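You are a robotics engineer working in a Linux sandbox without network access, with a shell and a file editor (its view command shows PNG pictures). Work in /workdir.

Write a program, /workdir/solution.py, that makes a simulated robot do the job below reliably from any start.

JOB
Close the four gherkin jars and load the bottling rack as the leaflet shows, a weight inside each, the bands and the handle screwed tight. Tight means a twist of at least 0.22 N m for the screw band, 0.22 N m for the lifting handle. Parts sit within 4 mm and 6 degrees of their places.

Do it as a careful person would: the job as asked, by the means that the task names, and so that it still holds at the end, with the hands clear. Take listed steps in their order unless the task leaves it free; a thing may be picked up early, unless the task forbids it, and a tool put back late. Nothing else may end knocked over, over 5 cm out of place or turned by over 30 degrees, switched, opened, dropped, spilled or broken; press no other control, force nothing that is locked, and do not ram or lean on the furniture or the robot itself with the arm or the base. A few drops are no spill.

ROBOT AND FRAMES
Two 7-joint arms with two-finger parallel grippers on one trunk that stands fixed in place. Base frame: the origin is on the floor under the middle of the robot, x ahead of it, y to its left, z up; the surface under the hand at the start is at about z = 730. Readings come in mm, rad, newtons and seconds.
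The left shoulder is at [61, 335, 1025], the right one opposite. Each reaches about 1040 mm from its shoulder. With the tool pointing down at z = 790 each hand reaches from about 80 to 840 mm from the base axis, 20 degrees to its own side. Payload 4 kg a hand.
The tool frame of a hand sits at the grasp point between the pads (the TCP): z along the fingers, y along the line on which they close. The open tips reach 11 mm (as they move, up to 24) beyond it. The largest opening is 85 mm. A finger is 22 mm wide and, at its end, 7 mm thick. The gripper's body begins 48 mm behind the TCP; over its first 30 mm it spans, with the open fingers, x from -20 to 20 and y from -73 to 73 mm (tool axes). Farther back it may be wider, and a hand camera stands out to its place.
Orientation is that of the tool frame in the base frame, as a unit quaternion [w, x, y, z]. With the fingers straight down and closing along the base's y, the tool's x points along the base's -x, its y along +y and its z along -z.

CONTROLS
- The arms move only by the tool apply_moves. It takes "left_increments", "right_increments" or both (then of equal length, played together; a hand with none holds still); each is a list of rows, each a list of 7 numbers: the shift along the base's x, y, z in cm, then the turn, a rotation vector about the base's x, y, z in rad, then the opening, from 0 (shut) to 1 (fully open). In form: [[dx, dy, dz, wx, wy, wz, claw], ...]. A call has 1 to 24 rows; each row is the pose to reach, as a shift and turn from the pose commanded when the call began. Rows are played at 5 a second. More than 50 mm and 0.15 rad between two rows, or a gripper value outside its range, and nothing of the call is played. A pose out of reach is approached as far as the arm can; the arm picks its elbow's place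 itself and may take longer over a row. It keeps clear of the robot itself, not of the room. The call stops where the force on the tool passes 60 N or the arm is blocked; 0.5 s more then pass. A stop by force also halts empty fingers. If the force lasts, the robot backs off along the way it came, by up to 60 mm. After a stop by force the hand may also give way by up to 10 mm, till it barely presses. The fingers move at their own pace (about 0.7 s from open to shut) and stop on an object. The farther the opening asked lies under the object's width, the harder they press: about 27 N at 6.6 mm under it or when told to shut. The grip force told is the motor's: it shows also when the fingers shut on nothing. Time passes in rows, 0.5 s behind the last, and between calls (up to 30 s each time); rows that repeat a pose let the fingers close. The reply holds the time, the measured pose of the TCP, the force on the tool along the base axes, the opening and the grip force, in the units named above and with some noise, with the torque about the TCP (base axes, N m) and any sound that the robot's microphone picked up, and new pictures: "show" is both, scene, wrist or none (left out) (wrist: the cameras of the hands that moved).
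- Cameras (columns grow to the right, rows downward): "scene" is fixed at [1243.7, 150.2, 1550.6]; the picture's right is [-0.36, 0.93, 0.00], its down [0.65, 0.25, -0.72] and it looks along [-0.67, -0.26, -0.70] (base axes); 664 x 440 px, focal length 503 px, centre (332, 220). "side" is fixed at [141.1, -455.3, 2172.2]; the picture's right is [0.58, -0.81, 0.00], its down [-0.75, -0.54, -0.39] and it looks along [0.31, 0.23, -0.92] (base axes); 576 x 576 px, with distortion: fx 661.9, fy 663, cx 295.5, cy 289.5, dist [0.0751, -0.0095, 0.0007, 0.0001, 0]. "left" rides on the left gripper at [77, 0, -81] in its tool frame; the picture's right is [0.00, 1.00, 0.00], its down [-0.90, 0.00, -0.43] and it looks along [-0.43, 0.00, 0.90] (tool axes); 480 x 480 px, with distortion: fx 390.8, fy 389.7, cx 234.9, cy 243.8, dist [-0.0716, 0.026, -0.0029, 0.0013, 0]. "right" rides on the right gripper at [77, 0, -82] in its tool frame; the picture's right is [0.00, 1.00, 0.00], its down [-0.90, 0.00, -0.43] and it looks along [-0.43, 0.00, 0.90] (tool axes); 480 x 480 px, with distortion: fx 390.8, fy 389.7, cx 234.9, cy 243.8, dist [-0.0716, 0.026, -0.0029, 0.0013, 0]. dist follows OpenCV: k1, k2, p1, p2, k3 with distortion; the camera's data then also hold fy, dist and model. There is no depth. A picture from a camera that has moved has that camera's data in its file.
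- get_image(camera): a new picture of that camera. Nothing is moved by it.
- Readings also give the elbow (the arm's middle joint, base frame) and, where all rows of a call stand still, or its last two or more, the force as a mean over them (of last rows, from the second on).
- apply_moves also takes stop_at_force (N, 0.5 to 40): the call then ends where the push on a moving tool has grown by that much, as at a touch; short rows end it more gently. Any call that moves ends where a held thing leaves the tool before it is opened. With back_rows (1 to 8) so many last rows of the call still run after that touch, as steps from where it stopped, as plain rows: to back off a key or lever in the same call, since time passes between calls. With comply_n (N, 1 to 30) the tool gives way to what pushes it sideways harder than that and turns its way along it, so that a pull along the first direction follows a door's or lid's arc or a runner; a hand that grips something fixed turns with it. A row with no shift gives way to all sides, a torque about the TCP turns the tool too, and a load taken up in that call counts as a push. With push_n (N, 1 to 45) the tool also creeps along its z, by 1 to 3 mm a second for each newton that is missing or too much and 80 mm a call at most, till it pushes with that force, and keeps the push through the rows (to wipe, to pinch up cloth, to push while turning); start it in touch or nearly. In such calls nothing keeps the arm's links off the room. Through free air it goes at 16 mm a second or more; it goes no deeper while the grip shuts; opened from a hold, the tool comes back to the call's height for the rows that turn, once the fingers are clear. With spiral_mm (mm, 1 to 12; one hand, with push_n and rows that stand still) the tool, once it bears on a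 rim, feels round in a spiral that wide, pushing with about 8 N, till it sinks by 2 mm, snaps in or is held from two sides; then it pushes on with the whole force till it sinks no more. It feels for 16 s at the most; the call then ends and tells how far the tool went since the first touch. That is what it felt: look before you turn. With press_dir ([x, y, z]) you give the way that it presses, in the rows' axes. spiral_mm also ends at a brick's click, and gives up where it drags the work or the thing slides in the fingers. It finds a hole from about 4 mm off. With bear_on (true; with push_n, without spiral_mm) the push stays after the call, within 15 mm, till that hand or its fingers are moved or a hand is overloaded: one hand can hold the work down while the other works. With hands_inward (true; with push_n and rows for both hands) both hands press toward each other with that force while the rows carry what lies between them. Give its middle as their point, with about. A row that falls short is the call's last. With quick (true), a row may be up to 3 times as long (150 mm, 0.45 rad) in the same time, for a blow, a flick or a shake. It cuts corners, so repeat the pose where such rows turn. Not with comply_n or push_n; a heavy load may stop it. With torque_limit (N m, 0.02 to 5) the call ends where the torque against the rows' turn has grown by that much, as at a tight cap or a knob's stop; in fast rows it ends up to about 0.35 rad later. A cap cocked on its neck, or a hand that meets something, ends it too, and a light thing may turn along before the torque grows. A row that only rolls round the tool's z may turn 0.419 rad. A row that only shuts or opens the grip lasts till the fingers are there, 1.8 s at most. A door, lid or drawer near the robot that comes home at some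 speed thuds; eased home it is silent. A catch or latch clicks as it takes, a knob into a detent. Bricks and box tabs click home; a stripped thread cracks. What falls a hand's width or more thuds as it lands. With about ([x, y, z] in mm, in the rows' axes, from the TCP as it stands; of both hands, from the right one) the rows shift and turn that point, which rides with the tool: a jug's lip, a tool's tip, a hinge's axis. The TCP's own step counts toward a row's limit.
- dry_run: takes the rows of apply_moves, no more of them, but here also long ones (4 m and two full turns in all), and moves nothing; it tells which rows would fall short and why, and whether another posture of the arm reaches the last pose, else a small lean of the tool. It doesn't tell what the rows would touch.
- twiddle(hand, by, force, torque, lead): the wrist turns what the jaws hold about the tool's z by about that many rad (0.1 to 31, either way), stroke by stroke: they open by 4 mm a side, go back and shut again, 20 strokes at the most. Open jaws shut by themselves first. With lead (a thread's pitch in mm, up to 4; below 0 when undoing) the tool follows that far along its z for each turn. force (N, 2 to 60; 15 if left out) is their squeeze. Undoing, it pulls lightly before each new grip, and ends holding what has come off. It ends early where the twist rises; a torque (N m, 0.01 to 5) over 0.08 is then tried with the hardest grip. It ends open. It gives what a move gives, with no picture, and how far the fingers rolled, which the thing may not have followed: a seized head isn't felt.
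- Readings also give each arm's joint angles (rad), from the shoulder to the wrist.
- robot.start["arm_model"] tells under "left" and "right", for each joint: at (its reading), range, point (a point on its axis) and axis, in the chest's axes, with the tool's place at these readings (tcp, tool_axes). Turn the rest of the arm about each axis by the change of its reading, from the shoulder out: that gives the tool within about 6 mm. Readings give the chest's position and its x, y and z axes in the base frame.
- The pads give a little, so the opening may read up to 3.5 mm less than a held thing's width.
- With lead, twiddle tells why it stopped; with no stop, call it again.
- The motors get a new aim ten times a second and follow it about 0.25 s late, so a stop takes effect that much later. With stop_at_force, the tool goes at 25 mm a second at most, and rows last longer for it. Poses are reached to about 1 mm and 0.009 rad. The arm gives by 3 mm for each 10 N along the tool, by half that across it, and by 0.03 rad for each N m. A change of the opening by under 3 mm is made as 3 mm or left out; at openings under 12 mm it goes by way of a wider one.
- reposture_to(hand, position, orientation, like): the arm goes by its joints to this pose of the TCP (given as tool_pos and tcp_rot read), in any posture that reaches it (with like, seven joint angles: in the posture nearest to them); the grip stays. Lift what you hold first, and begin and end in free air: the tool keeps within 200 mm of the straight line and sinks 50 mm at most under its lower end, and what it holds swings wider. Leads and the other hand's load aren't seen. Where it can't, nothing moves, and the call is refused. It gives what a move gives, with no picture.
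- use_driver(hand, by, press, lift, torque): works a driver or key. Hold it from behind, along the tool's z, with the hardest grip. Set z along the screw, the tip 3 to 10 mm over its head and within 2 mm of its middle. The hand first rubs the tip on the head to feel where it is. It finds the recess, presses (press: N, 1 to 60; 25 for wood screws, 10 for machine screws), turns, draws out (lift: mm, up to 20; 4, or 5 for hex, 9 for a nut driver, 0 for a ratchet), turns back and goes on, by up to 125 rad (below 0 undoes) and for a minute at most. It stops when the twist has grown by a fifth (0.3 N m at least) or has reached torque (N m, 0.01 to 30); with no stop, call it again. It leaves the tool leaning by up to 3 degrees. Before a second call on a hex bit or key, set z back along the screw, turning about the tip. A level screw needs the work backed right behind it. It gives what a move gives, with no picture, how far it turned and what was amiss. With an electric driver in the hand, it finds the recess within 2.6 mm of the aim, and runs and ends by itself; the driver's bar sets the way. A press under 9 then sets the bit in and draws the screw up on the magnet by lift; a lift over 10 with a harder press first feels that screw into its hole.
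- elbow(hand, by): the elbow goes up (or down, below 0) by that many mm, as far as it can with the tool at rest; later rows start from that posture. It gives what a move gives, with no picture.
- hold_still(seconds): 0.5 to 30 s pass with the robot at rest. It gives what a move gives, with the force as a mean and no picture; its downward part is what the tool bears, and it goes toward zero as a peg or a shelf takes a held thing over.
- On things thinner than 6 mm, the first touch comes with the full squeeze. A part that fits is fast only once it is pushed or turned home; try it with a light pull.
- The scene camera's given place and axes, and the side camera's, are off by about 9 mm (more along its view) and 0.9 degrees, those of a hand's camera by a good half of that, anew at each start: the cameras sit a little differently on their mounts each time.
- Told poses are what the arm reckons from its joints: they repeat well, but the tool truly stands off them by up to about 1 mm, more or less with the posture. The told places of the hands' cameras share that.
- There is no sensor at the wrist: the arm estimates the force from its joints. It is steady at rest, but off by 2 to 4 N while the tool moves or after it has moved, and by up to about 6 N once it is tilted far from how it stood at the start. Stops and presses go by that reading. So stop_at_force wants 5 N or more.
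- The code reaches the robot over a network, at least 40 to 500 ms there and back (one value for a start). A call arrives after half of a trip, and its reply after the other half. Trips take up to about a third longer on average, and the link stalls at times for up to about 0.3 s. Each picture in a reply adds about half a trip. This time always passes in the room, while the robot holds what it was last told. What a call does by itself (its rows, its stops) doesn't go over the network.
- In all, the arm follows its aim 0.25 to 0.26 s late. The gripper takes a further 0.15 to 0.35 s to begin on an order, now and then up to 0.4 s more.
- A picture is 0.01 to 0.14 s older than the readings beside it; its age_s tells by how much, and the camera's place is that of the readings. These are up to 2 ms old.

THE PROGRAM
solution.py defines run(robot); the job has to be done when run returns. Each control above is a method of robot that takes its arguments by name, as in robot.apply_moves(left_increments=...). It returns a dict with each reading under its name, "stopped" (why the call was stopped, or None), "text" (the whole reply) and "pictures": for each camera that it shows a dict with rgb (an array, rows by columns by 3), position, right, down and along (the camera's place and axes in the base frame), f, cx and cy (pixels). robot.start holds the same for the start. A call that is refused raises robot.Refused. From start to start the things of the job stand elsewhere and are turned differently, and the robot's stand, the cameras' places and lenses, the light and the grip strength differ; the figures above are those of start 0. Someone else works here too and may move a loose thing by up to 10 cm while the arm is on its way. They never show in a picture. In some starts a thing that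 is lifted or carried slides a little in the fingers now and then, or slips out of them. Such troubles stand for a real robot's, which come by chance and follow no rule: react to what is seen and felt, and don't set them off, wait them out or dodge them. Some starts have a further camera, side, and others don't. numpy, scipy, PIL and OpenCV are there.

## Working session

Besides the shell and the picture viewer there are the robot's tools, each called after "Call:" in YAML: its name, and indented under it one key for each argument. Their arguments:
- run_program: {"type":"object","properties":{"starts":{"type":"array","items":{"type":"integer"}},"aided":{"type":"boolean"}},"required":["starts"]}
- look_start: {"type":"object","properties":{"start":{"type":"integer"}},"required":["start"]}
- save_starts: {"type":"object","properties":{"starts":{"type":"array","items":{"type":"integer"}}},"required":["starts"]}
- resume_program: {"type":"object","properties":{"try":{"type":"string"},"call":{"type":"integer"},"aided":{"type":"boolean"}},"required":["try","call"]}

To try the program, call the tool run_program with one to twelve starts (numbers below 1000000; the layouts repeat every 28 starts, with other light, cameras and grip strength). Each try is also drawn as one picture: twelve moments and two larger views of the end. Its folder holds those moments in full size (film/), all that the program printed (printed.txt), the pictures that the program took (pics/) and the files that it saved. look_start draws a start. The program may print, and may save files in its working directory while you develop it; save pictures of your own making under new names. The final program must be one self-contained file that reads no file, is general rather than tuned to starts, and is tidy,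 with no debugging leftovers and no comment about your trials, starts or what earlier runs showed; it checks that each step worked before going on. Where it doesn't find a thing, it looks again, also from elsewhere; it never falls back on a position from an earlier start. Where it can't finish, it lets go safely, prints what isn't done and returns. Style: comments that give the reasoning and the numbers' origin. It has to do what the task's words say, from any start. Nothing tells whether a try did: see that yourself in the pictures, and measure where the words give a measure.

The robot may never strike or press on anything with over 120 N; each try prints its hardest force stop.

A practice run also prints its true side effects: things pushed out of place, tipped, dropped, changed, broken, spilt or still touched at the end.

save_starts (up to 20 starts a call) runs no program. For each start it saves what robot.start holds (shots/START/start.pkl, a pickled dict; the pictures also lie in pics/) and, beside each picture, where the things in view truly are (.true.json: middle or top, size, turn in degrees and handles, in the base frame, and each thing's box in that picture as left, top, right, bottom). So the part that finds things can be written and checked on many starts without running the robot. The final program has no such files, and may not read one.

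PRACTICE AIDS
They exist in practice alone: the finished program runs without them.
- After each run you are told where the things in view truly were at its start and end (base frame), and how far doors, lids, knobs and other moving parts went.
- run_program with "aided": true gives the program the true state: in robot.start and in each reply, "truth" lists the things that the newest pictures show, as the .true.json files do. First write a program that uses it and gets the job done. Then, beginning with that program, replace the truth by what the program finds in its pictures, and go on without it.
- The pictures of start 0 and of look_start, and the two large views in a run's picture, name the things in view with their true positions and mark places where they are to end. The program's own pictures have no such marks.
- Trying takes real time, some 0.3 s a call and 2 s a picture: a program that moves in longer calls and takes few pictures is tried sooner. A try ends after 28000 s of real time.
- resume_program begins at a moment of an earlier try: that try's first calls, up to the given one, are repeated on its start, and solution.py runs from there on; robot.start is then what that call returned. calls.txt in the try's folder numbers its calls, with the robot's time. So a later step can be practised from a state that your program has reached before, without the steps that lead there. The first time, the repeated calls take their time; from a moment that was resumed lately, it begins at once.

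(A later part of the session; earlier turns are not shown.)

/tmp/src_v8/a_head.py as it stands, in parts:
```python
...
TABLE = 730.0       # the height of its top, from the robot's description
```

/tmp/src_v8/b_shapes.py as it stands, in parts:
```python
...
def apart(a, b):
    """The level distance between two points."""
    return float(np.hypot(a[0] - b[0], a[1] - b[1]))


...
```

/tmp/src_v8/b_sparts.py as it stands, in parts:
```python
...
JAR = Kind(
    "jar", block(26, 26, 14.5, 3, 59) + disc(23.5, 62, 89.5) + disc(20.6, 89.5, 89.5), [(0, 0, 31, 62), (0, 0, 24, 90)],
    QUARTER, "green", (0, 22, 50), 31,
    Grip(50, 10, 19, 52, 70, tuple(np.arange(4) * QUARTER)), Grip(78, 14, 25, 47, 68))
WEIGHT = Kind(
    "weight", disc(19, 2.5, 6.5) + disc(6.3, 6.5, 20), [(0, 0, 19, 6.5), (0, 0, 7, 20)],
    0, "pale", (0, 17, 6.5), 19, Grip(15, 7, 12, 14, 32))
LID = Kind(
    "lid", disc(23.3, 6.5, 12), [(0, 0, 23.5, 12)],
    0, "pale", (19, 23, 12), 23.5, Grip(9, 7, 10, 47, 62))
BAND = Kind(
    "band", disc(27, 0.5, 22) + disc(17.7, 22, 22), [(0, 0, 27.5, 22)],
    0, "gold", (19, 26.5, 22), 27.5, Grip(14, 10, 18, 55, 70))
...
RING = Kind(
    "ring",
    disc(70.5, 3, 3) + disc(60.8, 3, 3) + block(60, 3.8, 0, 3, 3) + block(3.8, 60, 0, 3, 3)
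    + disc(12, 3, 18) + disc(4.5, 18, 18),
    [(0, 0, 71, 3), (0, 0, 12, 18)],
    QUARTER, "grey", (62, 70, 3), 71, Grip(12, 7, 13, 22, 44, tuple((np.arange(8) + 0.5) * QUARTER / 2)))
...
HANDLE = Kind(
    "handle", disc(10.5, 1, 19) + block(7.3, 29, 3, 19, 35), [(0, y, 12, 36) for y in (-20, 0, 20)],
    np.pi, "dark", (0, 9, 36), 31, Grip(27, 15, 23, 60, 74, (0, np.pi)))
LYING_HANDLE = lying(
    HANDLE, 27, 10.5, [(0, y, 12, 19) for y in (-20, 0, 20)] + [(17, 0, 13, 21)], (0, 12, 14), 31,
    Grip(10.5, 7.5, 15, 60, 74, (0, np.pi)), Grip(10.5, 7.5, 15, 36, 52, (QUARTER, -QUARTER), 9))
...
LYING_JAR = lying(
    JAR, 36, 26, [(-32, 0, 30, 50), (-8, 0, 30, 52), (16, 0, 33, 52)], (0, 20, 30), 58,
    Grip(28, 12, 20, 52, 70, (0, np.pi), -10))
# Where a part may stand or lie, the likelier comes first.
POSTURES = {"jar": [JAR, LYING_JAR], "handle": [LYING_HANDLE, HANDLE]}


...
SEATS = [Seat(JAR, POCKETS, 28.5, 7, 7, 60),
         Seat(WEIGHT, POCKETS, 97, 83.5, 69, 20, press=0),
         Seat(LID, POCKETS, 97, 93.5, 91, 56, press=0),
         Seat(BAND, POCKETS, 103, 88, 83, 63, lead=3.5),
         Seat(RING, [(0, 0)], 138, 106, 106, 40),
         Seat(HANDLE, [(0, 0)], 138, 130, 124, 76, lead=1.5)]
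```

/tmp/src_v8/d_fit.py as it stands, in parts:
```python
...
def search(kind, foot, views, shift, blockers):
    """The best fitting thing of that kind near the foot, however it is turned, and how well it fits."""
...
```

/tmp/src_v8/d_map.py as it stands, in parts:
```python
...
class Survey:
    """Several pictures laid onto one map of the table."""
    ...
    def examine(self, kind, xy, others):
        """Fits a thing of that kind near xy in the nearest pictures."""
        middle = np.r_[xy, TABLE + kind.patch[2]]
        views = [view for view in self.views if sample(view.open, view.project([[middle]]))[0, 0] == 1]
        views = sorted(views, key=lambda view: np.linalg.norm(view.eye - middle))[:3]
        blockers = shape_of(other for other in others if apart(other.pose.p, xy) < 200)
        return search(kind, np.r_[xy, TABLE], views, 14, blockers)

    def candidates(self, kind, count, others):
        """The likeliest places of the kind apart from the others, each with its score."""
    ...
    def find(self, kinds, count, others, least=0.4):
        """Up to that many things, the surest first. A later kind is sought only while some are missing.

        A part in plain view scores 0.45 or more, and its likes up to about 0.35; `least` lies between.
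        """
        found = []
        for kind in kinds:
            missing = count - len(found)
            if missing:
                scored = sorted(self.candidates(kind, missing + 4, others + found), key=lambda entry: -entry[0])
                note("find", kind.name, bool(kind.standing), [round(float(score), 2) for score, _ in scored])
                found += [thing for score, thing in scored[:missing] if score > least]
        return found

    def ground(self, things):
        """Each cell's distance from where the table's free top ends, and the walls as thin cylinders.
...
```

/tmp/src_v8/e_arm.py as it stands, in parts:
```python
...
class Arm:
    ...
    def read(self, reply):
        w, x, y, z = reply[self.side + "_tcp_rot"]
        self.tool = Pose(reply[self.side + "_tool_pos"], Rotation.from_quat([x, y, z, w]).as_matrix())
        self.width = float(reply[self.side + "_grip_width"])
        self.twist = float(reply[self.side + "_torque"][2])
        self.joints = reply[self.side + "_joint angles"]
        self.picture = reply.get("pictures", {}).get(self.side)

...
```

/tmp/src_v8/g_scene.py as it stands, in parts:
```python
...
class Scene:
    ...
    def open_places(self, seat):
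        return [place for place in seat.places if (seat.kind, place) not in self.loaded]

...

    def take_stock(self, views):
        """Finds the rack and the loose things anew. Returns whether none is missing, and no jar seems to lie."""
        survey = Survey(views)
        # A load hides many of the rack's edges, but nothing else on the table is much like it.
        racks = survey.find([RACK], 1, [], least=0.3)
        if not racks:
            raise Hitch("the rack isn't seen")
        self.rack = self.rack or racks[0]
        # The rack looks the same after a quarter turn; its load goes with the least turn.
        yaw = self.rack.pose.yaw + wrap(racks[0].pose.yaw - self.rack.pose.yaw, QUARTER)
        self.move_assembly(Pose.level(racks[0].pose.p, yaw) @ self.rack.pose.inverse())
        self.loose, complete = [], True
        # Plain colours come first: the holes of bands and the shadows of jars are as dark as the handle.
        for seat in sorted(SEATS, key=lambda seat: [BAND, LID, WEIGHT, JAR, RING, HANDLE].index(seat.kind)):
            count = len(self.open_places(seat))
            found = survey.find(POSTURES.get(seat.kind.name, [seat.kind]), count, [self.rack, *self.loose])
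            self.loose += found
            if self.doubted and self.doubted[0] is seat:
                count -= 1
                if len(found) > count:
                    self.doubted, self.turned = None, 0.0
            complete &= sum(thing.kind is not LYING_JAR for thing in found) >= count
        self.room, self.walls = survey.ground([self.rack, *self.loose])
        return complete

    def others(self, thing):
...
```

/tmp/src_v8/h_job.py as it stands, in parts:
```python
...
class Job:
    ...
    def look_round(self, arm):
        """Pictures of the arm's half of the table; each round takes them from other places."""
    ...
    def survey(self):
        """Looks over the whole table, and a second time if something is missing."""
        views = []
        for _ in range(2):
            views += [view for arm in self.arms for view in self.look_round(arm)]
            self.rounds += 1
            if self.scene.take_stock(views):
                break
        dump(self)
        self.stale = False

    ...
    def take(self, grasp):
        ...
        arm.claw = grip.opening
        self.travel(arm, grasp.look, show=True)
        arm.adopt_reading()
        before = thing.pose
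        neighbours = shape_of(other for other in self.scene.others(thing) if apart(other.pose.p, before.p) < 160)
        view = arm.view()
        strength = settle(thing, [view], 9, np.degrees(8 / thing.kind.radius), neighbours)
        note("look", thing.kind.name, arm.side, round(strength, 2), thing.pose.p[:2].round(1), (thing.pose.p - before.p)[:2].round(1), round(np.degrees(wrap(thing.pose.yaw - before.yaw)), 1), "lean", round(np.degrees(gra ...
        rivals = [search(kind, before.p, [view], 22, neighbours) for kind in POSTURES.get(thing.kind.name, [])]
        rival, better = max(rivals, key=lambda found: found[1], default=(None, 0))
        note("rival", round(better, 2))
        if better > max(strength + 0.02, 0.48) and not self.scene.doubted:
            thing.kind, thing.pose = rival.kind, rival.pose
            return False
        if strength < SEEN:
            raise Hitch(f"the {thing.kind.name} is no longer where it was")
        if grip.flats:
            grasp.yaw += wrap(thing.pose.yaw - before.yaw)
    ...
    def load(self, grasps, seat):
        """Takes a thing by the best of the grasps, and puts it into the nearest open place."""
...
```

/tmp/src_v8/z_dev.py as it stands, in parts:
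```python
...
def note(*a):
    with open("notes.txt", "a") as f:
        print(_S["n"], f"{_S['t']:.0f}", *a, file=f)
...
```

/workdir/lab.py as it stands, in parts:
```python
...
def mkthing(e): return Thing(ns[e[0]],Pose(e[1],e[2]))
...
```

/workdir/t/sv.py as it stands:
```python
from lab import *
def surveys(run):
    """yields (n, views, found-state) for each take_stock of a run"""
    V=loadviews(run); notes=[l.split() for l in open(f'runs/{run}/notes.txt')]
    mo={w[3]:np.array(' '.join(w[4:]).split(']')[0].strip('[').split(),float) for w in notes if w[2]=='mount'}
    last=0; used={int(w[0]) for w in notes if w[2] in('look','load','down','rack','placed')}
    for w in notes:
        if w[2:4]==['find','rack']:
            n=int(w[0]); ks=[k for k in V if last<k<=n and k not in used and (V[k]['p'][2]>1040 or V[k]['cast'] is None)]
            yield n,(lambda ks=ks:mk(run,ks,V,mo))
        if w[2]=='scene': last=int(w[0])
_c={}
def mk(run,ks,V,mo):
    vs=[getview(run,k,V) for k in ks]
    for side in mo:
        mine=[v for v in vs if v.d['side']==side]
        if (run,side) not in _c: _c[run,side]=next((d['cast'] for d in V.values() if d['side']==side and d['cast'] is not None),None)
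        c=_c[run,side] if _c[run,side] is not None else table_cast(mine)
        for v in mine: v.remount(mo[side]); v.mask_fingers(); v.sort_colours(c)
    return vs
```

```bash
cd /workdir && sed -n 300,600p src/h_job.py; cat src/z_dev.py
```

```text
        return yaw + wrap(self.scene.rack.pose.yaw - load.yaw, QUARTER)

    def choose_turn(self, arm, seat, place):
        """The turn with room for the hand, and with the camera over the rack, where it sees most."""
        scene, foot = self.scene, self.target(place, seat.lowest)
        hand, inward = hand_points(seat.release), bearing(scene.rack.pose.p - foot)
        obstacles = around(foot, scene.obstacles(arm, arm.load))
        middle = arm.mid_roll(foot)

        def merit(yaw):
            aim = aim_to_hold(arm.held, foot, yaw)
            # A band's strokes lie about the line to the post, and all of them have to be within the wrist's range.
            strokes = yaw + wrap(inward - yaw, np.pi) if seat.kind is BAND else middle
            beyond = not arm.reaches(aim) or abs(strokes - middle) > 1.65
            return (3 * clearance(aim, hand, obstacles, ample=6) - 100 * beyond
                    - 4 * np.cos(yaw - inward) * any(place) - abs(yaw - middle) - abs(yaw - arm.aim[3]))

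        return max((self.square_turn(arm, middle + by) for by in np.linspace(-1.95, 1.95, 27)), key=merit)

    def insert(self, arm, seat, place):
        """Holds the part over its place, measures both in one picture, and lowers it in."""
        yaw = self.choose_turn(arm, seat, place)

        def aim(height):
            return aim_to_hold(arm.held, self.target(place, height), yaw)

        self.travel(arm, aim(seat.entry + HOVER), show=True)
        for _ in range(3):
            arm.adopt_reading()
            view = arm.view()
            self.fit_assembly(view, 5, 3, self.fit_load(arm, view))
            yaw = self.square_turn(arm, yaw)
            above, bottom = aim(seat.entry + 8), aim(seat.lowest - seat.press)
            arm.play([*line(arm.aim, above), above, *line(above, bottom, 4)], stop_at_force=TOUCH)
            self.check_hold(arm)
            proud = (arm.tool @ arm.held).p[2] - TABLE - seat.lowest
            note("insert", seat.kind.name, place, "try", _, "proud", round(proud, 1))
            # A part that stops short has landed on a rim; one that finds no hold has gone past its seat.
            if -2.5 < proud < max((seat.entry - seat.lowest) / 2, 2.5):
                return
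            arm.go(aim(seat.entry + HOVER), step=10, rest=2, show=True)
        raise Hitch(f"the {seat.kind.name} doesn't go in")

    def screw(self, arm, seat):
        """Turns the part clockwise, stroke by stroke, until it takes well over the twist that is asked for."""
        scene, banding = self.scene, seat.kind is BAND
        middle, sweep = arm.mid_roll(arm.aim), QUARTER
        if banding:
            # The fingers have to keep 27 degrees off the post.
            middle, sweep = arm.aim[3] + wrap(bearing(scene.rack.pose.p - arm.tool.p) - arm.aim[3], np.pi), 1.1
        axis = arm.aim[:2].copy()
        needed = 2 * np.pi * (seat.lowest - seat.final) / seat.lead
        idle, resisted = [0.0], False

        def twist():
            """Over what is read while the part turns freely; at rest that is good to 0.2 N m."""
            return arm.twist - np.median(idle)

        def turn_by(angle, swing, **limits):
            end = np.r_[axis, arm.aim[2] + seat.lead * angle / (2 * np.pi), arm.aim[3] + angle, arm.aim[4]]
            return arm.go(end, swing=swing, **limits)

        def regrip(yaw):
            arm.set_claw(seat.release)
            arm.go(np.r_[axis, arm.aim[2], yaw, 0])
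            arm.set_claw(0)
            if abs(arm.width - seat.kind.grip.width) > 3.5:
                raise Hitch(f"the {seat.kind.name} has come off its thread")

        def tighten():
            """Builds the twist up in small steps, so as not to strip the thread. Tells whether it is tight."""
            for again in range(4):
                # On the corners of a band's twelve flats the fingers slip at about 0.35 N m,
                # so each new grip lies a quarter of a flat further on.
                if banding and (again or arm.aim[3] < middle - sweep + 0.15):
                    regrip(middle + wrap(arm.aim[3] - 0.13 - middle, np.pi / 6))
                twists = [0.0]
                for _ in range(16):
                    # The arm gives 0.03 rad for each N m, so a step adds 0.5 N m at most, and half that near the end.
                    turn_by(-0.008 if twists[-1] > 0.3 else -0.016, 0.1)
                    twists.append(twist())
                    # Two readings have to pass the asked twist by more than their error, or else one by far.
                    if min(twists[-2:]) > TIGHT + 0.26 or twists[-1] > 3 * TIGHT:
                        note("tight", np.round(twists, 2), arm.width)
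                        return True
                note("not tight", np.round(twists, 2), arm.width)
                if max(twists) < TIGHT:
                    return False
            return True

        while scene.turned < needed + 2 * np.pi:
            if arm.aim[3] < middle - sweep + 0.02:
                regrip(arm.aim[3] + 2 * sweep)
            start = arm.aim[3]
            # The joints' own friction reads as up to 0.3 N m, so the limit has to lie above that.
            stopped = turn_by(middle - sweep - start, 0.132, torque_limit=0.45)
            scene.turned += start - arm.aim[3]
            note("stroke", round(scene.turned, 2), "of", round(needed, 2), stopped, arm.twist, arm.width, round(arm.tool.p[2], 1))
            if not stopped and scene.turned < needed:
                idle.append(arm.twist)
            elif (stopped or twist() > 0.3) and tighten():
                if scene.turned < needed * 0.6:
                    raise Hitch(f"the {seat.kind.name} jams on its thread")
                print(f"The {seat.kind.name} is tight after {scene.turned / (2 * np.pi):.1f} turns: {twist():.2f} N m.")
                if banding:
                    # The jar has turned along to the end of its 8 degrees of play; this squares it again.
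                    arm.go(arm.aim + [0, 0, 0, np.radians(9.5), 0], swing=0.05)
                return
            resisted |= stopped
        # Only a part that met no resistance is surely off its thread, and may be lifted and set on anew.
        scene.turned = needed * resisted
        raise Hitch(f"the {seat.kind.name} doesn't get tight")

    def load(self, grasps, seat):
        """Takes a thing by the best of the grasps, and puts it into the nearest open place."""
        grasp = max(grasps, key=lambda grasp: grasp.merit + 3 * (grasp.arm is self.busy))
        scene, arm, thing = self.scene, grasp.arm, grasp.thing
        place = min(scene.places_for(arm, seat), key=lambda place: apart(self.target(place, 0), thing.pose.p))
        if not self.take(grasp):
            return
        scene.doubted = seat, place
        if not scene.turned:
            self.insert(arm, seat, place)
        scene.loose.remove(thing)
        arm.load = None
        if seat.lead:
            self.screw(arm, seat)
            scene.count_in(thing, place)
        thing.pose = Pose.level(self.target(place, 0), (arm.tool if seat.lead else scene.rack.pose).yaw,
                                TABLE + seat.final)
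        view = self.release(arm, seat.release, thing.top - arm.aim[2] + 65)
        if seat.lead:
            self.fit_assembly(view, 3, 2)
        else:
            self.confirm(thing, place, view)

    def confirm(self, thing, place, view):
        """Counts the thing as loaded if the picture shows it in its place."""
        scene = self.scene
        self.fit_assembly(view, 3, 2, thing.shape)
        # A jar has 1.5 mm of play each way, and may shift as it is filled.
        stack = [thing, *(other for (_, at), other in scene.loaded.items() if at == place)]
        rest = shape_of(other for other in scene.assembly if other not in stack)
        change, _ = fit(shape_of(stack), [view], Pose(thing.pose.p), (3, 3, 0, 0, 0, 0), rest)
        for other in stack * any(place):
            other.pose = change @ other.pose
        swing = 4 * bool(thing.kind.period)
        _, strength = fit(thing.shape, [view], Pose(thing.pose.p), (1.5, 1.5, 0, 0, 0, swing), rest)
        # Edges of glass, and behind it, are faint. But gherkins make half of a jar's middle green or more, against
        # a fifth at most in an empty pocket; and a weight on them is both lighter and less green than they are.
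        inside = thing.pose(np.vstack([cylinder_points(0, 0, radius, [thing.kind.patch[2]]) for radius in (4, 8, 13)]))
        view.sort_colours(self.busy.cast)
        green = view.share("green", inside)
        note("green", round(green, 2))
        if thing.kind is JAR:
            there = strength > SEEN and green > 0.35
        elif thing.kind is WEIGHT:
            there = view.lightness(inside) - green / 2 > -0.05
        else:
            there = strength > SEATED
        note("placed", thing.kind.name, round(strength, 2), change.p[:2].round(2), "in rack", scene.rack.pose.inverse()(thing.pose.p)[:2].round(1), "light", round(view.lightness(inside), 2))
        if not there:
            raise Hitch(f"the {thing.kind.name} isn't seen in its place")
        scene.count_in(thing, place)

    def inspect(self, seat, place):
        """A part that went missing on its way to a place may have dropped in. This looks there from close by."""
        scene = self.scene
        arm = next((arm for arm in (self.busy, *self.arms) if place in scene.places_for(arm, seat)), self.busy)
        height = max(seat.lowest - seat.lead * scene.turned / (2 * np.pi), seat.final) if seat.lead else seat.final
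        thing = Thing(seat.kind, Pose.level(self.target(place, 0), scene.rack.pose.yaw, TABLE + height))
        self.hand_over_to(arm)
        arm.claw = seat.kind.grip.opening
        # Each try looks from another side.
        yaw = arm.mid_roll(thing.pose.p) + 0.8 * wrap(scene.setbacks - 1, 3)
        self.travel(arm, np.r_[thing.pose.p[:2], max(thing.top + 65, TABLE + 170), yaw, 0], show=True)
        view = arm.view()
        if seat.kind in (JAR, WEIGHT, LID):
            return self.confirm(thing, place, view)
        # The others still have to be turned, so they are taken up again from there.
        self.fit_assembly(view, 5, 3, thing.shape)
        thing, strength = search(seat.kind, self.target(place, height), [view], 5, shape_of(scene.assembly))
        note("inspect", seat.kind.name, round(strength, 2))
        grasps = scene.loading_grasps([thing], seat)
        if strength < SEATED or not grasps:
            raise Hitch(f"the {thing.kind.name} isn't seen in its place")
        scene.loose.append(thing)
        self.load(grasps, seat)

    # ------------------------------------------------------------ the whole

    def advance(self):
        """Makes one move toward filling the first open seat."""
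        scene = self.scene
        if self.stale:
            self.survey()
        if scene.doubted:
            return self.inspect(*scene.doubted)
        seat = scene.open_seats()[0]
        # Beyond 635 mm from a shoulder, that hand can't come straight down onto the far pockets.
        if scene.span_to(scene.rack.pose.p) > 635:
            goal = scene.place_for_rack()
            if scene.span_to(goal) < scene.span_to(scene.rack.pose.p) - 15:
                return self.bring_rack_nearer(goal)
        things = [thing for thing in scene.loose if thing.kind.name == seat.kind.name]
        if not things:
            raise Hitch(f"no {seat.kind.name} is found")
        for thing in things:
            if thing.kind.standing:
                return self.stand_up(thing)
        arms = [arm for arm in self.arms if scene.places_for(arm, seat)]
        if not arms:
            raise Hitch("neither hand reaches the rack")
        grasps = scene.loading_grasps(things, seat)
        if grasps:
            return self.load(grasps, seat)
        self.shift(things, lambda moved, thing: scene.can_take(moved, thing, arms))

    @staticmethod
    def fit_hang(arm):
        """Measures how far a jar has swung that hangs by its neck."""
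        view, neck = arm.view(), Pose([0, 0, -JAR.other_grip.height])
        pinch = Pose(arm.tool([0, 0, tip_reach(arm.width) - 8]), turn(2, arm.tool.yaw))
        best = SEEN
        for tilt, yaw in itertools.product(range(-60, 61, 15), (0, 30, 60)):
            start = pinch @ Pose(R=turn(1, np.radians(tilt)) @ turn(2, np.radians(yaw))) @ neck
            change, strength = fit(placed(JAR.shape, start), [view], pinch, (10, 0, 12, 0, 9, 0))
            # Seen from its mouth, a jar shows few of its faint edges, so a swing has to fit plainly better.
            strength -= 0.09 * (abs(tilt) > 15)
            if strength > best:
                best, arm.held = strength, arm.tool.inverse() @ change @ start
        note("hang", round(best, 2), round(np.degrees((arm.tool @ arm.held).lean)), (pinch.inverse() @ arm.tool @ arm.held)([0, 0, 78]).round(1))

    def put_back(self):
        """Sets what is still held down on the nearest free spot, allowing for it to have slid as far as it can."""
        arm = self.busy
        if arm.load:
            kind = arm.load.kind
            if arm.grip is JAR.other_grip:
                self.fit_hang(arm)
            aim = self.scene.free_spot(arm, arm.aim, arm.load, kind, arm.held, arm.grip.opening, lambda _: True)
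            if aim is None:
                raise Hitch(f"there is no room for the {kind.name}")
            self.travel(arm, raised(aim, arm.grip.hold + 15), sag=arm.grip.hold)
            self.set_down(arm, aim)

    def withdraw(self):
        """Opens the hand and lifts it clear. What it still holds is first lowered until it rests on something."""
        arm = self.busy
        if arm.load:
            arm.go(raised(arm.aim, TABLE - (arm.tool @ arm.held).p[2]), step=6, stop_at_force=TOUCH)
        arm.load = None
        arm.set_claw(min(max(arm.claw, arm.width + 8), 85))
        arm.adopt_reading()
        arm.go(raised(arm.aim, max(TABLE + 220 - arm.aim[2], 0)), step=20)

    def attempt(self, step):
        """Runs a step, and tells whether it went through. A ValueError comes of pictures that show too little."""
        try:
            step()
        except (Hitch, self.robot.Refused, ValueError) as hitch:
            print("Setback:", hitch)
            note("HITCH", hitch, "" if isinstance(hitch, Hitch) else __import__("traceback").format_exc())
            return False
        return True

    def work(self):
        """Goes on until the rack is full, or until five tries in a row have come to nothing."""
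        scene = self.scene
        # The job has 18 parts; fetching some and clearing the way takes up to as many moves again.
        for _ in range(80):
            if scene.setbacks == 5 or not scene.open_seats():
                break
            if self.attempt(self.advance):
                scene.setbacks = 0
            else:
                self.attempt(self.put_back)
                self.attempt(self.withdraw)
                self.stale = True
                scene.setbacks += 1
        self.attempt(lambda: self.park(self.busy))


def run(robot):
    job = Job(robot)
    job.work()
    left = [f"{len(job.scene.open_places(seat))} x {seat.kind.name}" for seat in job.scene.open_seats()]
    print("Not done: " + ", ".join(left) if left else "The rack is loaded, with the bands and the handle tight.")


import pickle as _pickle, time as _time
_S = {"n": 0, "t": 0.0, "t0": _time.time(), "k": 0}
def note(*a):
    with open("notes.txt", "a") as f:
        print(_S["n"], f"{_S['t']:.0f}", *a, file=f)
def trace(arm, reply, path, limits):
    _S["n"] += 1; _S["t"] = reply["time_s"]
    s = arm.side
    with open("trace.txt", "a") as f:
        print(_S["n"], f"{_S['t']:.1f}", s, len(path), "aim", np.round(path[-1], 2).tolist(), "err", (arm.tool.p - path[-1][:3]).round(1).tolist(),
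              "rot", round(float(np.degrees(Rotation.from_matrix(arm.tool.R @ tool_pose(path[-1]).R.T).magnitude())), 1), "w", arm.width, "F", reply[s + "_wrist_force"], "T", arm.twist,
              "q", reply[s + "_joint angles"], "elbow", reply[s + "_elbow"], limits or "", "STOP " + str(reply["stopped"])[:110] if reply["stopped"] else "",
              [l[:120] for l in reply["text"].split("\n") if "sound" in l or "heard" in l or "short" in l], file=f)
def keep(arm, picture):
    with open("views.pkl", "ab") as f:
        _pickle.dump(dict(n=_S["n"], side=arm.side, pic={k: v for k, v in picture.items() if k != "rgb"}, jpg=cv2.imencode(".png", np.asarray(picture["rgb"]))[1].tobytes() if False else None, p=arm.tool.p, R=arm.tool.R, width=arm.width, mount=arm.mount, cast=arm.cast,
                          held=None if arm.load is None else (arm.load.kind.name, arm.held.p, arm.held.R), state=_state()), f)
_JOB = []
def _state():
    if not _JOB or _JOB[0].scene.rack is None: return None
    sc = _JOB[0].scene
    names = {id(v): k for k, v in globals().items() if isinstance(v, Kind)}
    f = lambda t: (names[id(t.kind)], t.pose.p, t.pose.R)
    return dict(assembly=[f(t) for t in sc.assembly], loose=[f(t) for t in sc.loose])
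def dump(job):
    _JOB[:] = [job]
    _S["k"] += 1
    _pickle.dump(dict(_state(), room=job.scene.room.astype(np.float16), walls=job.scene.walls), open(f"scene{_S['k']}.pkl", "wb"))
    note("scene", [(t.kind.name, *t.pose.p[:2].round().astype(int).tolist()) for t in [job.scene.rack] + job.scene.loose], "cpu", round(_time.process_time()))
```

```bash
cd /workdir && cat t/fake.py t/fuzz.py t/ev_lost.py; ls runs | tail -30; diff -r src /tmp/src_v8 && echo same
```

```text
from lab import *
import time,traceback
class Fake:
    class Refused(Exception): pass
    def __init__(s,k):
        s.start=pickle.load(open(f'/workdir/shots/{k}/start.pkl','rb')); s.st=dict(s.start); s.st['pictures']={}; s.rows=0; s.calls=0; s.w=0; s.tw=lambda:0
    def elbow(s,**k): return dict(s.st)
    def apply_moves(s,show=None,**kw):
        side='left' if 'left_increments' in kw else 'right'; rows=np.array(kw[side+'_increments']); s.rows+=len(rows); s.calls+=1
        d=np.diff(np.vstack([np.zeros(7),rows]),axis=0)
        assert len(rows)<=24 and np.linalg.norm(d[:,:3],axis=1).max()<=5.0,rows
        Rs=Rotation.from_rotvec(np.vstack([np.zeros(3),rows[:,3:6]])); assert (Rs[1:]*Rs[:-1].inv()).magnitude().max()<=0.15,rows
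        r=rows[-1]; w,x,y,z=s.st[side+'_tcp_rot']
        q=(Rotation.from_rotvec(r[3:6])*Rotation.from_quat([x,y,z,w])).as_quat()
        s.st[side+'_tcp_rot']=[q[3],*q[:3]]; s.st[side+'_tool_pos']=np.array(s.st[side+'_tool_pos'])+10*r[:3]
        s.st[side+'_grip_width']=r[6]*85 or s.w
        s.st[side+'_torque']=[0,0,s.tw()]
        return dict(s.st,stopped=None,text='')
ns['settle']=lambda *a,**k:1; ns['fit']=lambda *a,**k:(Pose(),1)
class FV:
    def lightness(s,p): return 1
    def share(s,c,p): return 1
    def sort_colours(s,c): pass
ns['search']=lambda *a:(None,0)
for _s in SEATS: object.__setattr__(_s,'press',0)
Arm.view=lambda s:FV()
def test(k,verbose=False,tweak=None):
    rb=Fake(k%28); job=Job(rb); log=[]
    d=pickle.load(open(f'/workdir/scenes/{k}.pkl','rb')); sc=job.scene
    def survey():
        if sc.rack is None:
            for a in job.arms: job.hand_over_to(a); job.park(a)
            mk=lambda e:Thing(ns[e[0]],Pose(e[1],e[2]))
            sc.rack=mk(d['assembly'][0]); sc.loose=[mk(e) for e in d['loose']]; sc.room=d['room'].astype(float); sc.walls=d['walls']
            if tweak: tweak(sc)
        job.stale=False
    job.survey=survey; screw=job.screw
    def myscrew(arm,seat):
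        need=2*np.pi*(seat.lowest-seat.final)/seat.lead+1
        rb.tw=lambda:0.7*(sc.turned>need)
        try: screw(arm,seat)
        finally: rb.tw=lambda:0
    job.screw=myscrew
    take=job.take
    def mytake(g):
        rb.w=g.grip.width; log.append(f"{g.thing.kind.name[0] if g.thing.kind is not RACK else 'RACK'}{g.arm.side[0].upper()}{np.degrees(g.lean):.0f}"); return take(g)
    job.take=mytake
    sd=job.set_down
    def mysd(*a): log[-1]+='*'; sd(*a)
    job.set_down=mysd
    ns['note']=(lambda *a:print(*a)) if verbose else (lambda *a:None)
    t0=time.time(); p0=d['assembly'][0][1]
    try: job.work(); left=sc.open_seats()
    except Exception: traceback.print_exc(); left='err'
    print(k,'LEFT' if left else 'ok',f'{time.time()-t0:.0f}s rows',rb.rows,'calls',rb.calls,p0[:2].round(),sc.rack.pose.p[:2].round(),' '.join(l for l in log if '*' in l or 'RACK' in l),flush=True)
    return job
if __name__=='__main__':
    for k in sys.argv[1:]: test(int(k))
import sys,io,contextlib; sys.path.insert(0,'t')
from fake import *
def tweak_for(seed):
    def tweak(sc):
        rng=np.random.default_rng(seed)
        def free(t,p):
            i=((p[:2]-CORNER)/CELL).astype(int)
            if not(0<=i[0]<460 and 0<=i[1]<820) or sc.room[i[0],i[1]]<t.kind.radius+3: return False
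            b=Thing(t.kind,Pose(p,t.pose.R)).bulk
            return all((np.hypot(b[:,None,0]-o.bulk[:,0],b[:,None,1]-o.bulk[:,1])-b[:,None,2]-o.bulk[:,2]).min()>3 for o in [sc.rack]+sc.loose if o is not t)
        things=[t for t in sc.loose if t.kind.name=='handle']+list(rng.choice(sc.loose,2,replace=False))+[sc.rack]*(seed%3==0)
        for t in things:
            R=t.pose.R
            for _ in range(50):
                if t is not sc.rack: t.pose=Pose(t.pose.p,turn(2,rng.uniform(-3.14,3.14)))
                p=t.pose.p+np.r_[rng.uniform(30,100)*unit(rng.uniform(0,6.3)),0]
                if free(t,p): t.pose=Pose(p,t.pose.R); break
            else: t.pose=Pose(t.pose.p,R)
    return tweak
for seed in range(int(sys.argv[1]),int(sys.argv[2])):
    out=io.StringIO()
    with contextlib.redirect_stdout(out): test(280+seed%28,tweak=tweak_for(seed))
    L=[l for l in out.getvalue().splitlines() if 'is tight' not in l]
    if len(L)>1 or 'ok' not in L[-1]: print(seed,' | '.join(l[:130] for l in L),flush=True)
print('done')
from sv import *
import pickle
run='036_start3018'
S=list(surveys(run)); ims=[]
for i in (1,2,3,4):
    n,mkv=S[i]; vs=mkv()
    V=loadviews(run); k=len([l for l in open(f'runs/{run}/notes.txt') if l.split()[2]=='scene' and int(l.split()[0])<n])+1
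    sc=pickle.load(open(f'runs/{run}/scene{k}.pkl','rb'))
    others=[mkthing(e) for e in sc['assembly'][:1]+sc['loose']]
    s=Survey(vs)
    for kind in (JAR,LYING_JAR):
        L=s.likeness(kind); m=np.linalg.norm(CELLS-(398,21),axis=2)<40; cell=np.unravel_index(np.argmax(L*m),L.shape)
        t,st=s.examine(kind,CELLS[cell],others)
        print(n,len(vs),'lying' if kind.standing else 'stand','likeness',round(float(L[cell]),2),CELLS[cell],'strength',round(float(st),2),t.pose.p[:2].round(),round(np.degrees(t.pose.yaw)))
    if i==2:
        vv=sorted([v for v in vs if sample(v.open,v.project([[[398,21,760]]]))[0,0]==1],key=lambda v:np.linalg.norm(v.eye-(398,21,760)))[:4]
        ims=[overlay(v,[(t.shape,(0,0,255),[])],1) for v in vv]
grid.grid(ims,'/tmp/g.png',4)
026_start1035
027_start1014
027_start1017
027_start1020
027_start1021
027_start1022
027_start1025
027_start1029
028_start1015
028_start1026
028_start1027
028_start1031
028_start1033
029_start2016
029_start2019
029_start2022
029_start2025
029_start2028
029_start2031
029_start2034
030_start2022
035_start2022
035_start90
036_start3013
036_start3018
036_start3021
036_start3030
036_start3031
036_start3039
036_start3048
same
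```

```bash
cd /workdir && python3 - <<'E'
import re
def sub(f,a,b):
    s=open(f).read(); assert s.count(a)==1,(f,a,s.count(a)); open(f,'w').write(s.replace(a,b))
sub('src/d_map.py','''        return search(kind, np.r_[xy, TABLE], views, 14, blockers)
''','''        # The green of a lying jar may show anywhere along it.
        return search(kind, np.r_[xy, TABLE], views, 24 if kind is LYING_JAR else 14, blockers)
''')
sub('src/d_map.py','''        """Up to that many things, the surest first. A later kind is sought only while some are missing.

        A part in plain view scores 0.45 or more, and its likes up to about 0.35; `least` lies between.
        """
        found = []
        for kind in kinds:
            missing = count - len(found)
            if missing:
                scored = sorted(self.candidates(kind, missing + 4, others + found), key=lambda entry: -entry[0])
                note("find", kind.name, bool(kind.standing), [round(float(score), 2) for score, _ in scored])
                found += [thing for score, thing in scored[:missing] if score > least]
        return found
''','''        """Up to that many things of these kinds, the surest first.

        A part in plain view scores 0.45 or more, and its likes up to about 0.35; `least` lies between.
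        """
        scored = [entry for kind in kinds if count > 0 for entry in self.candidates(kind, count + 4, others)]
        note("find", kinds[0].name, least, sorted(round(float(score), 2) for score, _ in scored)[::-1]) if scored else None
        found = []
        for score, thing in sorted(scored, key=lambda entry: -entry[0]):
            # No two parts can stand closer than two weights do, 38 mm.
            if score > least and all(apart(thing.pose.p, other.pose.p) > 35 for other in found):
                found.append(thing)
        return found[:count]
''')
sub('src/g_scene.py','''    def take_stock(self, views):
        """Finds the rack and the loose things anew. Returns whether none is missing, and no jar seems to lie."""
''','''    def loose_for(self, seat):
        return [thing for thing in self.loose if thing.kind.name == seat.kind.name]

    def lacking(self, seat):
        return len(self.open_places(seat)) - len(self.loose_for(seat))

    def take_stock(self, views, lenient):
        """Finds the rack and the loose things anew. Returns whether none is missing, and no jar seems to lie.

        With `lenient`, a part that is still missing is taken to be where it seems likeliest.
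        """
''')
sub('src/g_scene.py','''        self.loose, complete = [], True
        # Plain colours come first: the holes of bands and the shadows of jars are as dark as the handle.
        for seat in sorted(SEATS, key=lambda seat: [BAND, LID, WEIGHT, JAR, RING, HANDLE].index(seat.kind)):
            count = len(self.open_places(seat))
            found = survey.find(POSTURES.get(seat.kind.name, [seat.kind]), count, [self.rack, *self.loose])
            self.loose += found
            if self.doubted and self.doubted[0] is seat:
                count -= 1
                if len(found) > count:
                    self.doubted, self.turned = None, 0.0
            complete &= sum(thing.kind is not LYING_JAR for thing in found) >= count
        self.room, self.walls = survey.ground([self.rack, *self.loose])
        return complete
''','''        self.loose = []
        # Plain colours come first: the holes of bands and the shadows of jars are as dark as the handle.
        seats = sorted(SEATS, key=lambda seat: [BAND, LID, WEIGHT, JAR, RING, HANDLE].index(seat.kind))
        for seat in seats:
            for kind in postures(seat.kind):
                self.loose += survey.find([kind], self.lacking(seat), [self.rack, *self.loose])
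        # A part that went missing on its way is first sought in the rack, from three sides.
        excused = self.doubted and self.doubted[0]
        for seat in seats * lenient:
            # Once its likes are accounted for, the rest of the table scores under 0.27.
            count = self.lacking(seat) - (seat is excused and self.setbacks < 3)
            self.loose += survey.find(postures(seat.kind), count, [self.rack, *self.loose], least=0.27)
        if excused and not self.lacking(excused):
            self.doubted, self.turned = None, 0.0
        self.room, self.walls = survey.ground([self.rack, *self.loose])
        return (all(self.lacking(seat) <= (seat is excused) for seat in seats)
                and all(thing.kind is not LYING_JAR for thing in self.loose))
''')
sub('src/b_sparts.py','''# Where a part may stand or lie, the likelier comes first.
POSTURES = {"jar": [JAR, LYING_JAR], "handle": [LYING_HANDLE, HANDLE]}
''','''

def postures(kind):
    """The ways in which the part may stand or lie, the likelier first."""
    return {"jar": [JAR, LYING_JAR], "handle": [LYING_HANDLE, HANDLE]}.get(kind.name, [kind])
''')
sub('src/h_job.py','''        for _ in range(2):
            views += [view for arm in self.arms for view in self.look_round(arm)]
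            self.rounds += 1
            if self.scene.take_stock(views):
''','''        for second in (False, True):
            views += [view for arm in self.arms for view in self.look_round(arm)]
            self.rounds += 1
            if self.scene.take_stock(views, lenient=second):
''')
sub('src/h_job.py','''        rivals = [search(kind, before.p, [view], 22, neighbours) for kind in POSTURES.get(thing.kind.name, [])]
''','''        kinds = postures(thing.kind)
        rivals = [search(kind, before.p, [view], 22, neighbours) for kind in kinds if len(kinds) > 1]
''')
sub('src/h_job.py','''        things = [thing for thing in scene.loose if thing.kind.name == seat.kind.name]
        if not things:''','''        things = scene.loose_for(seat)
        if not things:''')
E
grep -n POSTURES -r src t lab.py | head; cat t/sv.py; cat lab.py | head -50; python3 build.py
```

```text
from lab import *
def surveys(run):
    """yields (n, views, found-state) for each take_stock of a run"""
    V=loadviews(run); notes=[l.split() for l in open(f'runs/{run}/notes.txt')]
    mo={w[3]:np.array(' '.join(w[4:]).split(']')[0].strip('[').split(),float) for w in notes if w[2]=='mount'}
    last=0; used={int(w[0]) for w in notes if w[2] in('look','load','down','rack','placed')}
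    for w in notes:
        if w[2:4]==['find','rack']:
            n=int(w[0]); ks=[k for k in V if last<k<=n and k not in used and (V[k]['p'][2]>1040 or V[k]['cast'] is None)]
            yield n,(lambda ks=ks:mk(run,ks,V,mo))
        if w[2]=='scene': last=int(w[0])
_c={}
def mk(run,ks,V,mo):
    vs=[getview(run,k,V) for k in ks]
    for side in mo:
        mine=[v for v in vs if v.d['side']==side]
        if (run,side) not in _c: _c[run,side]=next((d['cast'] for d in V.values() if d['side']==side and d['cast'] is not None),None)
        c=_c[run,side] if _c[run,side] is not None else table_cast(mine)
        for v in mine: v.remount(mo[side]); v.mask_fingers(); v.sort_colours(c)
    return vs
"""dev helper: loads src/*.py into one namespace"""
import glob,pickle,json,os,sys,time
import numpy as np, cv2
ns={'__name__':'builtins','note':lambda *a:None,'trace':lambda *a:None,'keep':lambda *a:None,'dump':lambda *a:None}
for f in sorted(glob.glob('/workdir/src/[a-y]_*.py')): exec(compile(open(f).read(),f,'exec'),ns)
globals().update({k:v for k,v in ns.items() if not k.startswith('__')})
import grid
def truth(s):
    th={}
    for f in glob.glob(f'/workdir/shots/{s%28}/pics/*.true.json'):
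        for t in json.load(open(f))['things']: th[(t['name'],tuple(t['centre']))]=t
    return list(th.values())
SS=[1,2,3,7,12,14,17,23,25,6,9,13]
def survey_views(s,side,mount=None):
    d=pickle.load(open(f'/workdir/runs/013_start{s}/survey.pkl','rb'))
    return [View(p,Pose(a,R),w,np.zeros(6) if mount is None else mount) for p,a,R,w in d[side]]
mounts=pickle.load(open('/workdir/mounts.pkl','rb'))
def allviews(s):
    vs=[]
    for side in ('left','right'):
        m,c=mounts[(s,side)]
        v=survey_views(s,side,m)
        for x in v: x.sort_colours(c)
        vs+=v
    return vs
NAMES={'rack':'bottling rack','jar':'square gherkin jar','weight':'pickle weight','lid':'glass lid','band':'screw band','ring':'hold-down ring'}
def gray(a): return cv2.cvtColor((np.clip(a,0,1)*255).astype(np.uint8)[::-1,::-1].copy(),cv2.COLOR_GRAY2BGR)
def drawscene(d,k=0.5):
    im=gray(np.minimum(d['room'].astype(float),40)/80+0.2); im=cv2.resize(im,None,fx=2*k,fy=2*k)
    P=lambda x,y:(int((820-y)*k),int((1120-x)*k))
    for w in d['walls']: cv2.circle(im,P(*w[:2]),1,(0,0,255),-1)
    col=dict(RACK=(255,255,255),JAR=(0,200,0),WEIGHT=(180,220,255),LID=(255,255,0),BAND=(0,200,255),RING=(255,0,255),LYING_HANDLE=(0,0,0),HANDLE=(0,0,0))
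    for n,p,R in d['assembly']+d['loose']:
        for b in Thing(ns[n],Pose(p,R)).bulk: cv2.circle(im,P(*b[:2]),int(b[2]*k),col[n],1)
    return im
def loadviews(run):
    out={}; f=open(f'/workdir/runs/{run}/views.pkl','rb')
    while True:
        try: d=pickle.load(f)
        except EOFError: return out
        out[d['n']]=d
def mkthing(e): return Thing(ns[e[0]],Pose(e[1],e[2]))
def getview(run,n,V=None):
    d=(V or loadviews(run))[n]
    fs=sorted(glob.glob(f"/workdir/runs/{run}/pics/*_{d['side']}.json"))
    fs=[f for f in fs if -5<int(os.path.basename(f).split("_")[0])-n<400 and np.allclose(json.load(open(f)).get('position',[0,0,0]),d['pic']['position'],atol=.06)]
    f=min(fs,key=lambda f:abs(int(os.path.basename(f).split('_')[0])-n))
    v=View(dict(d['pic'],rgb=cv2.imread(f[:-4]+'png')[...,::-1]),Pose(d['p'],d['R']),d['width'],d['mount'])
    if d['cast'] is not None: v.sort_colours(d['cast'])
    v.d=d; return v
1808 lines
```

```bash
cd /workdir && python3 - <<'E'
def sub(f,a,b):
    s=open(f).read(); assert s.count(a)==1,(f,a,s.count(a)); open(f,'w').write(s.replace(a,b))
sub('src/g_scene.py','''        # A part that went missing on its way is first sought in the rack, from three sides.
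        excused = self.doubted and self.doubted[0]
        for seat in seats * lenient:
            # Once its likes are accounted for, the rest of the table scores under 0.27.
            count = self.lacking(seat) - (seat is excused and self.setbacks < 3)
            self.loose += survey.find(postures(seat.kind), count, [self.rack, *self.loose], least=0.27)
        if excused and not self.lacking(excused):
            self.doubted, self.turned = None, 0.0
        self.room, self.walls = survey.ground([self.rack, *self.loose])
        return (all(self.lacking(seat) <= (seat is excused) for seat in seats)
                and all(thing.kind is not LYING_JAR for thing in self.loose))
''','''
        def missing(seat):
            """A part that was lost on its way is first sought in the rack."""
            return self.lacking(seat) - (bool(self.doubted) and self.doubted[0] is seat and self.setbacks < 2)

        for seat in seats * lenient:
            # With a part's likes all accounted for, the rest of the table scores under 0.27.
            self.loose += survey.find(postures(seat.kind), missing(seat), [self.rack, *self.loose], least=0.27)
        if self.doubted and not self.lacking(self.doubted[0]):
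            self.doubted, self.turned = None, 0.0
        self.room, self.walls = survey.ground([self.rack, *self.loose])
        return all(missing(seat) <= 0 for seat in seats) and all(thing.kind is not LYING_JAR for thing in self.loose)
''')
E
cat > t/ev_left.py <<'E'
"""best leftover candidate scores per kind, after all sure parts are accounted for"""
from sv import *
for run in sys.argv[1:]:
    notes=[l.split() for l in open(f'runs/{run}/notes.txt')]
    ends=[int(w[0]) for w in notes if w[2]=='scene']
    for n,mkv in surveys(run):
        if n not in ends: continue
        k=ends.index(n)+1
        try: vs=mkv()
        except Exception as e: print(run,n,'err',e); continue
        if not vs: continue
        sc=pickle.load(open(f'runs/{run}/scene{k}.pkl','rb'))
        others=[mkthing(e) for e in sc['assembly'][:1]+sc['loose']]
        s=Survey(vs); out=[]
        for kind in (JAR,LYING_JAR,WEIGHT,LID,BAND,RING,LYING_HANDLE,HANDLE):
            c=max(s.candidates(kind,5,others),key=lambda e:e[0],default=None)
            if c and c[0]>0.2: out.append(f"{'L' if kind.standing else ''}{kind.name} {c[0]:.2f}@{c[1].pose.p[:2].round().astype(int).tolist()}")
        print(run,n,len(vs),' '.join(out),flush=True)
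E
export PYTHONPATH=$PYTHONPATH:/workdir; nproc; (timeout 550 python3 t/ev_left.py 036_start3018 036_start3021 036_start3030 036_start3031 > /tmp/l1.txt 2>&1 & timeout 550 python3 t/ev_left.py 036_start3013 036_start3039 036_start3048 028_start1015 028_start1026 028_start1027 > /tmp/l2.txt 2>&1 & wait); cat /tmp/l1.txt /tmp/l2.txt
```

```text
2
036_start3018 25 18 Ljar 0.29@[1107, 530] weight 0.21@[818, -471] lid 0.23@[820, -467] handle 0.28@[431, -189]
036_start3018 60 24 jar 0.33@[411, 25] Ljar 0.37@[408, 25] weight 0.23@[787, -83] lid 0.26@[791, -87] handle 0.27@[429, -190]
036_start3018 134 24 jar 0.34@[415, 22] Ljar 0.33@[407, 25] weight 0.21@[818, -471] lid 0.25@[821, -467] Lhandle 0.24@[1067, -533] handle 0.28@[427, -190]
036_start3018 165 24 jar 0.36@[412, 26] Ljar 0.34@[408, 25] weight 0.23@[787, -84] lid 0.26@[791, -87] handle 0.32@[804, -378]
036_start3018 196 24 jar 0.33@[416, 28] Ljar 0.33@[408, 25] weight 0.22@[786, -84] lid 0.25@[791, -87] Lhandle 0.21@[989, -58] handle 0.28@[425, -190]
036_start3018 227 24 jar 0.34@[416, 22] Ljar 0.35@[416, 29] weight 0.21@[818, -471] lid 0.24@[820, -467] Lhandle 0.27@[1066, -532] handle 0.29@[1053, -530]
Traceback (most recent call last):
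  File "/workdir/t/ev_left.py", line 5, in <module>
    ends=[int(w[0]) for w in notes if w[2]=='scene']
                                      ~^^^
IndexError: list index out of range
036_start3013 23 18 Ljar 0.29@[622, 532] weight 0.28@[912, -152] lid 0.29@[914, -157] Lhandle 0.20@[1073, -154] handle 0.27@[1056, -143]
036_start3039 23 18 Ljar 0.28@[869, 283] weight 0.24@[760, -163] lid 0.22@[999, -767] Lhandle 0.21@[354, -2] handle 0.30@[441, -280]
036_start3039 79 12 Ljar 0.39@[947, 284] weight 0.25@[760, -160] lid 0.27@[765, -164] Lhandle 0.26@[347, 70] handle 0.34@[351, 69]
036_start3048 23 18 jar 0.21@[1069, -508] Ljar 0.30@[1107, -536] Lhandle 0.26@[327, -18] handle 0.28@[1068, -437]
028_start1015 24 18 jar 0.21@[659, 282] Ljar 0.24@[857, 289] lid 0.21@[748, -517] Lhandle 0.24@[354, -8] handle 0.29@[476, -137]
028_start1015 83 12 jar 0.21@[1060, -64] Ljar 0.29@[850, 267] weight 0.21@[744, -520] lid 0.25@[748, -516] Lhandle 0.24@[344, 73] handle 0.32@[347, 71]
028_start1026 24 18 Ljar 0.26@[628, 570] weight 0.21@[867, -464] lid 0.26@[799, -84] Lhandle 0.25@[335, 8] handle 0.27@[1054, -521]
028_start1027 24 18 jar 0.24@[1113, 413] Ljar 0.33@[906, 354] weight 0.25@[837, -202] lid 0.27@[840, -208] Lhandle 0.22@[687, -760] handle 0.30@[1102, 245]
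```

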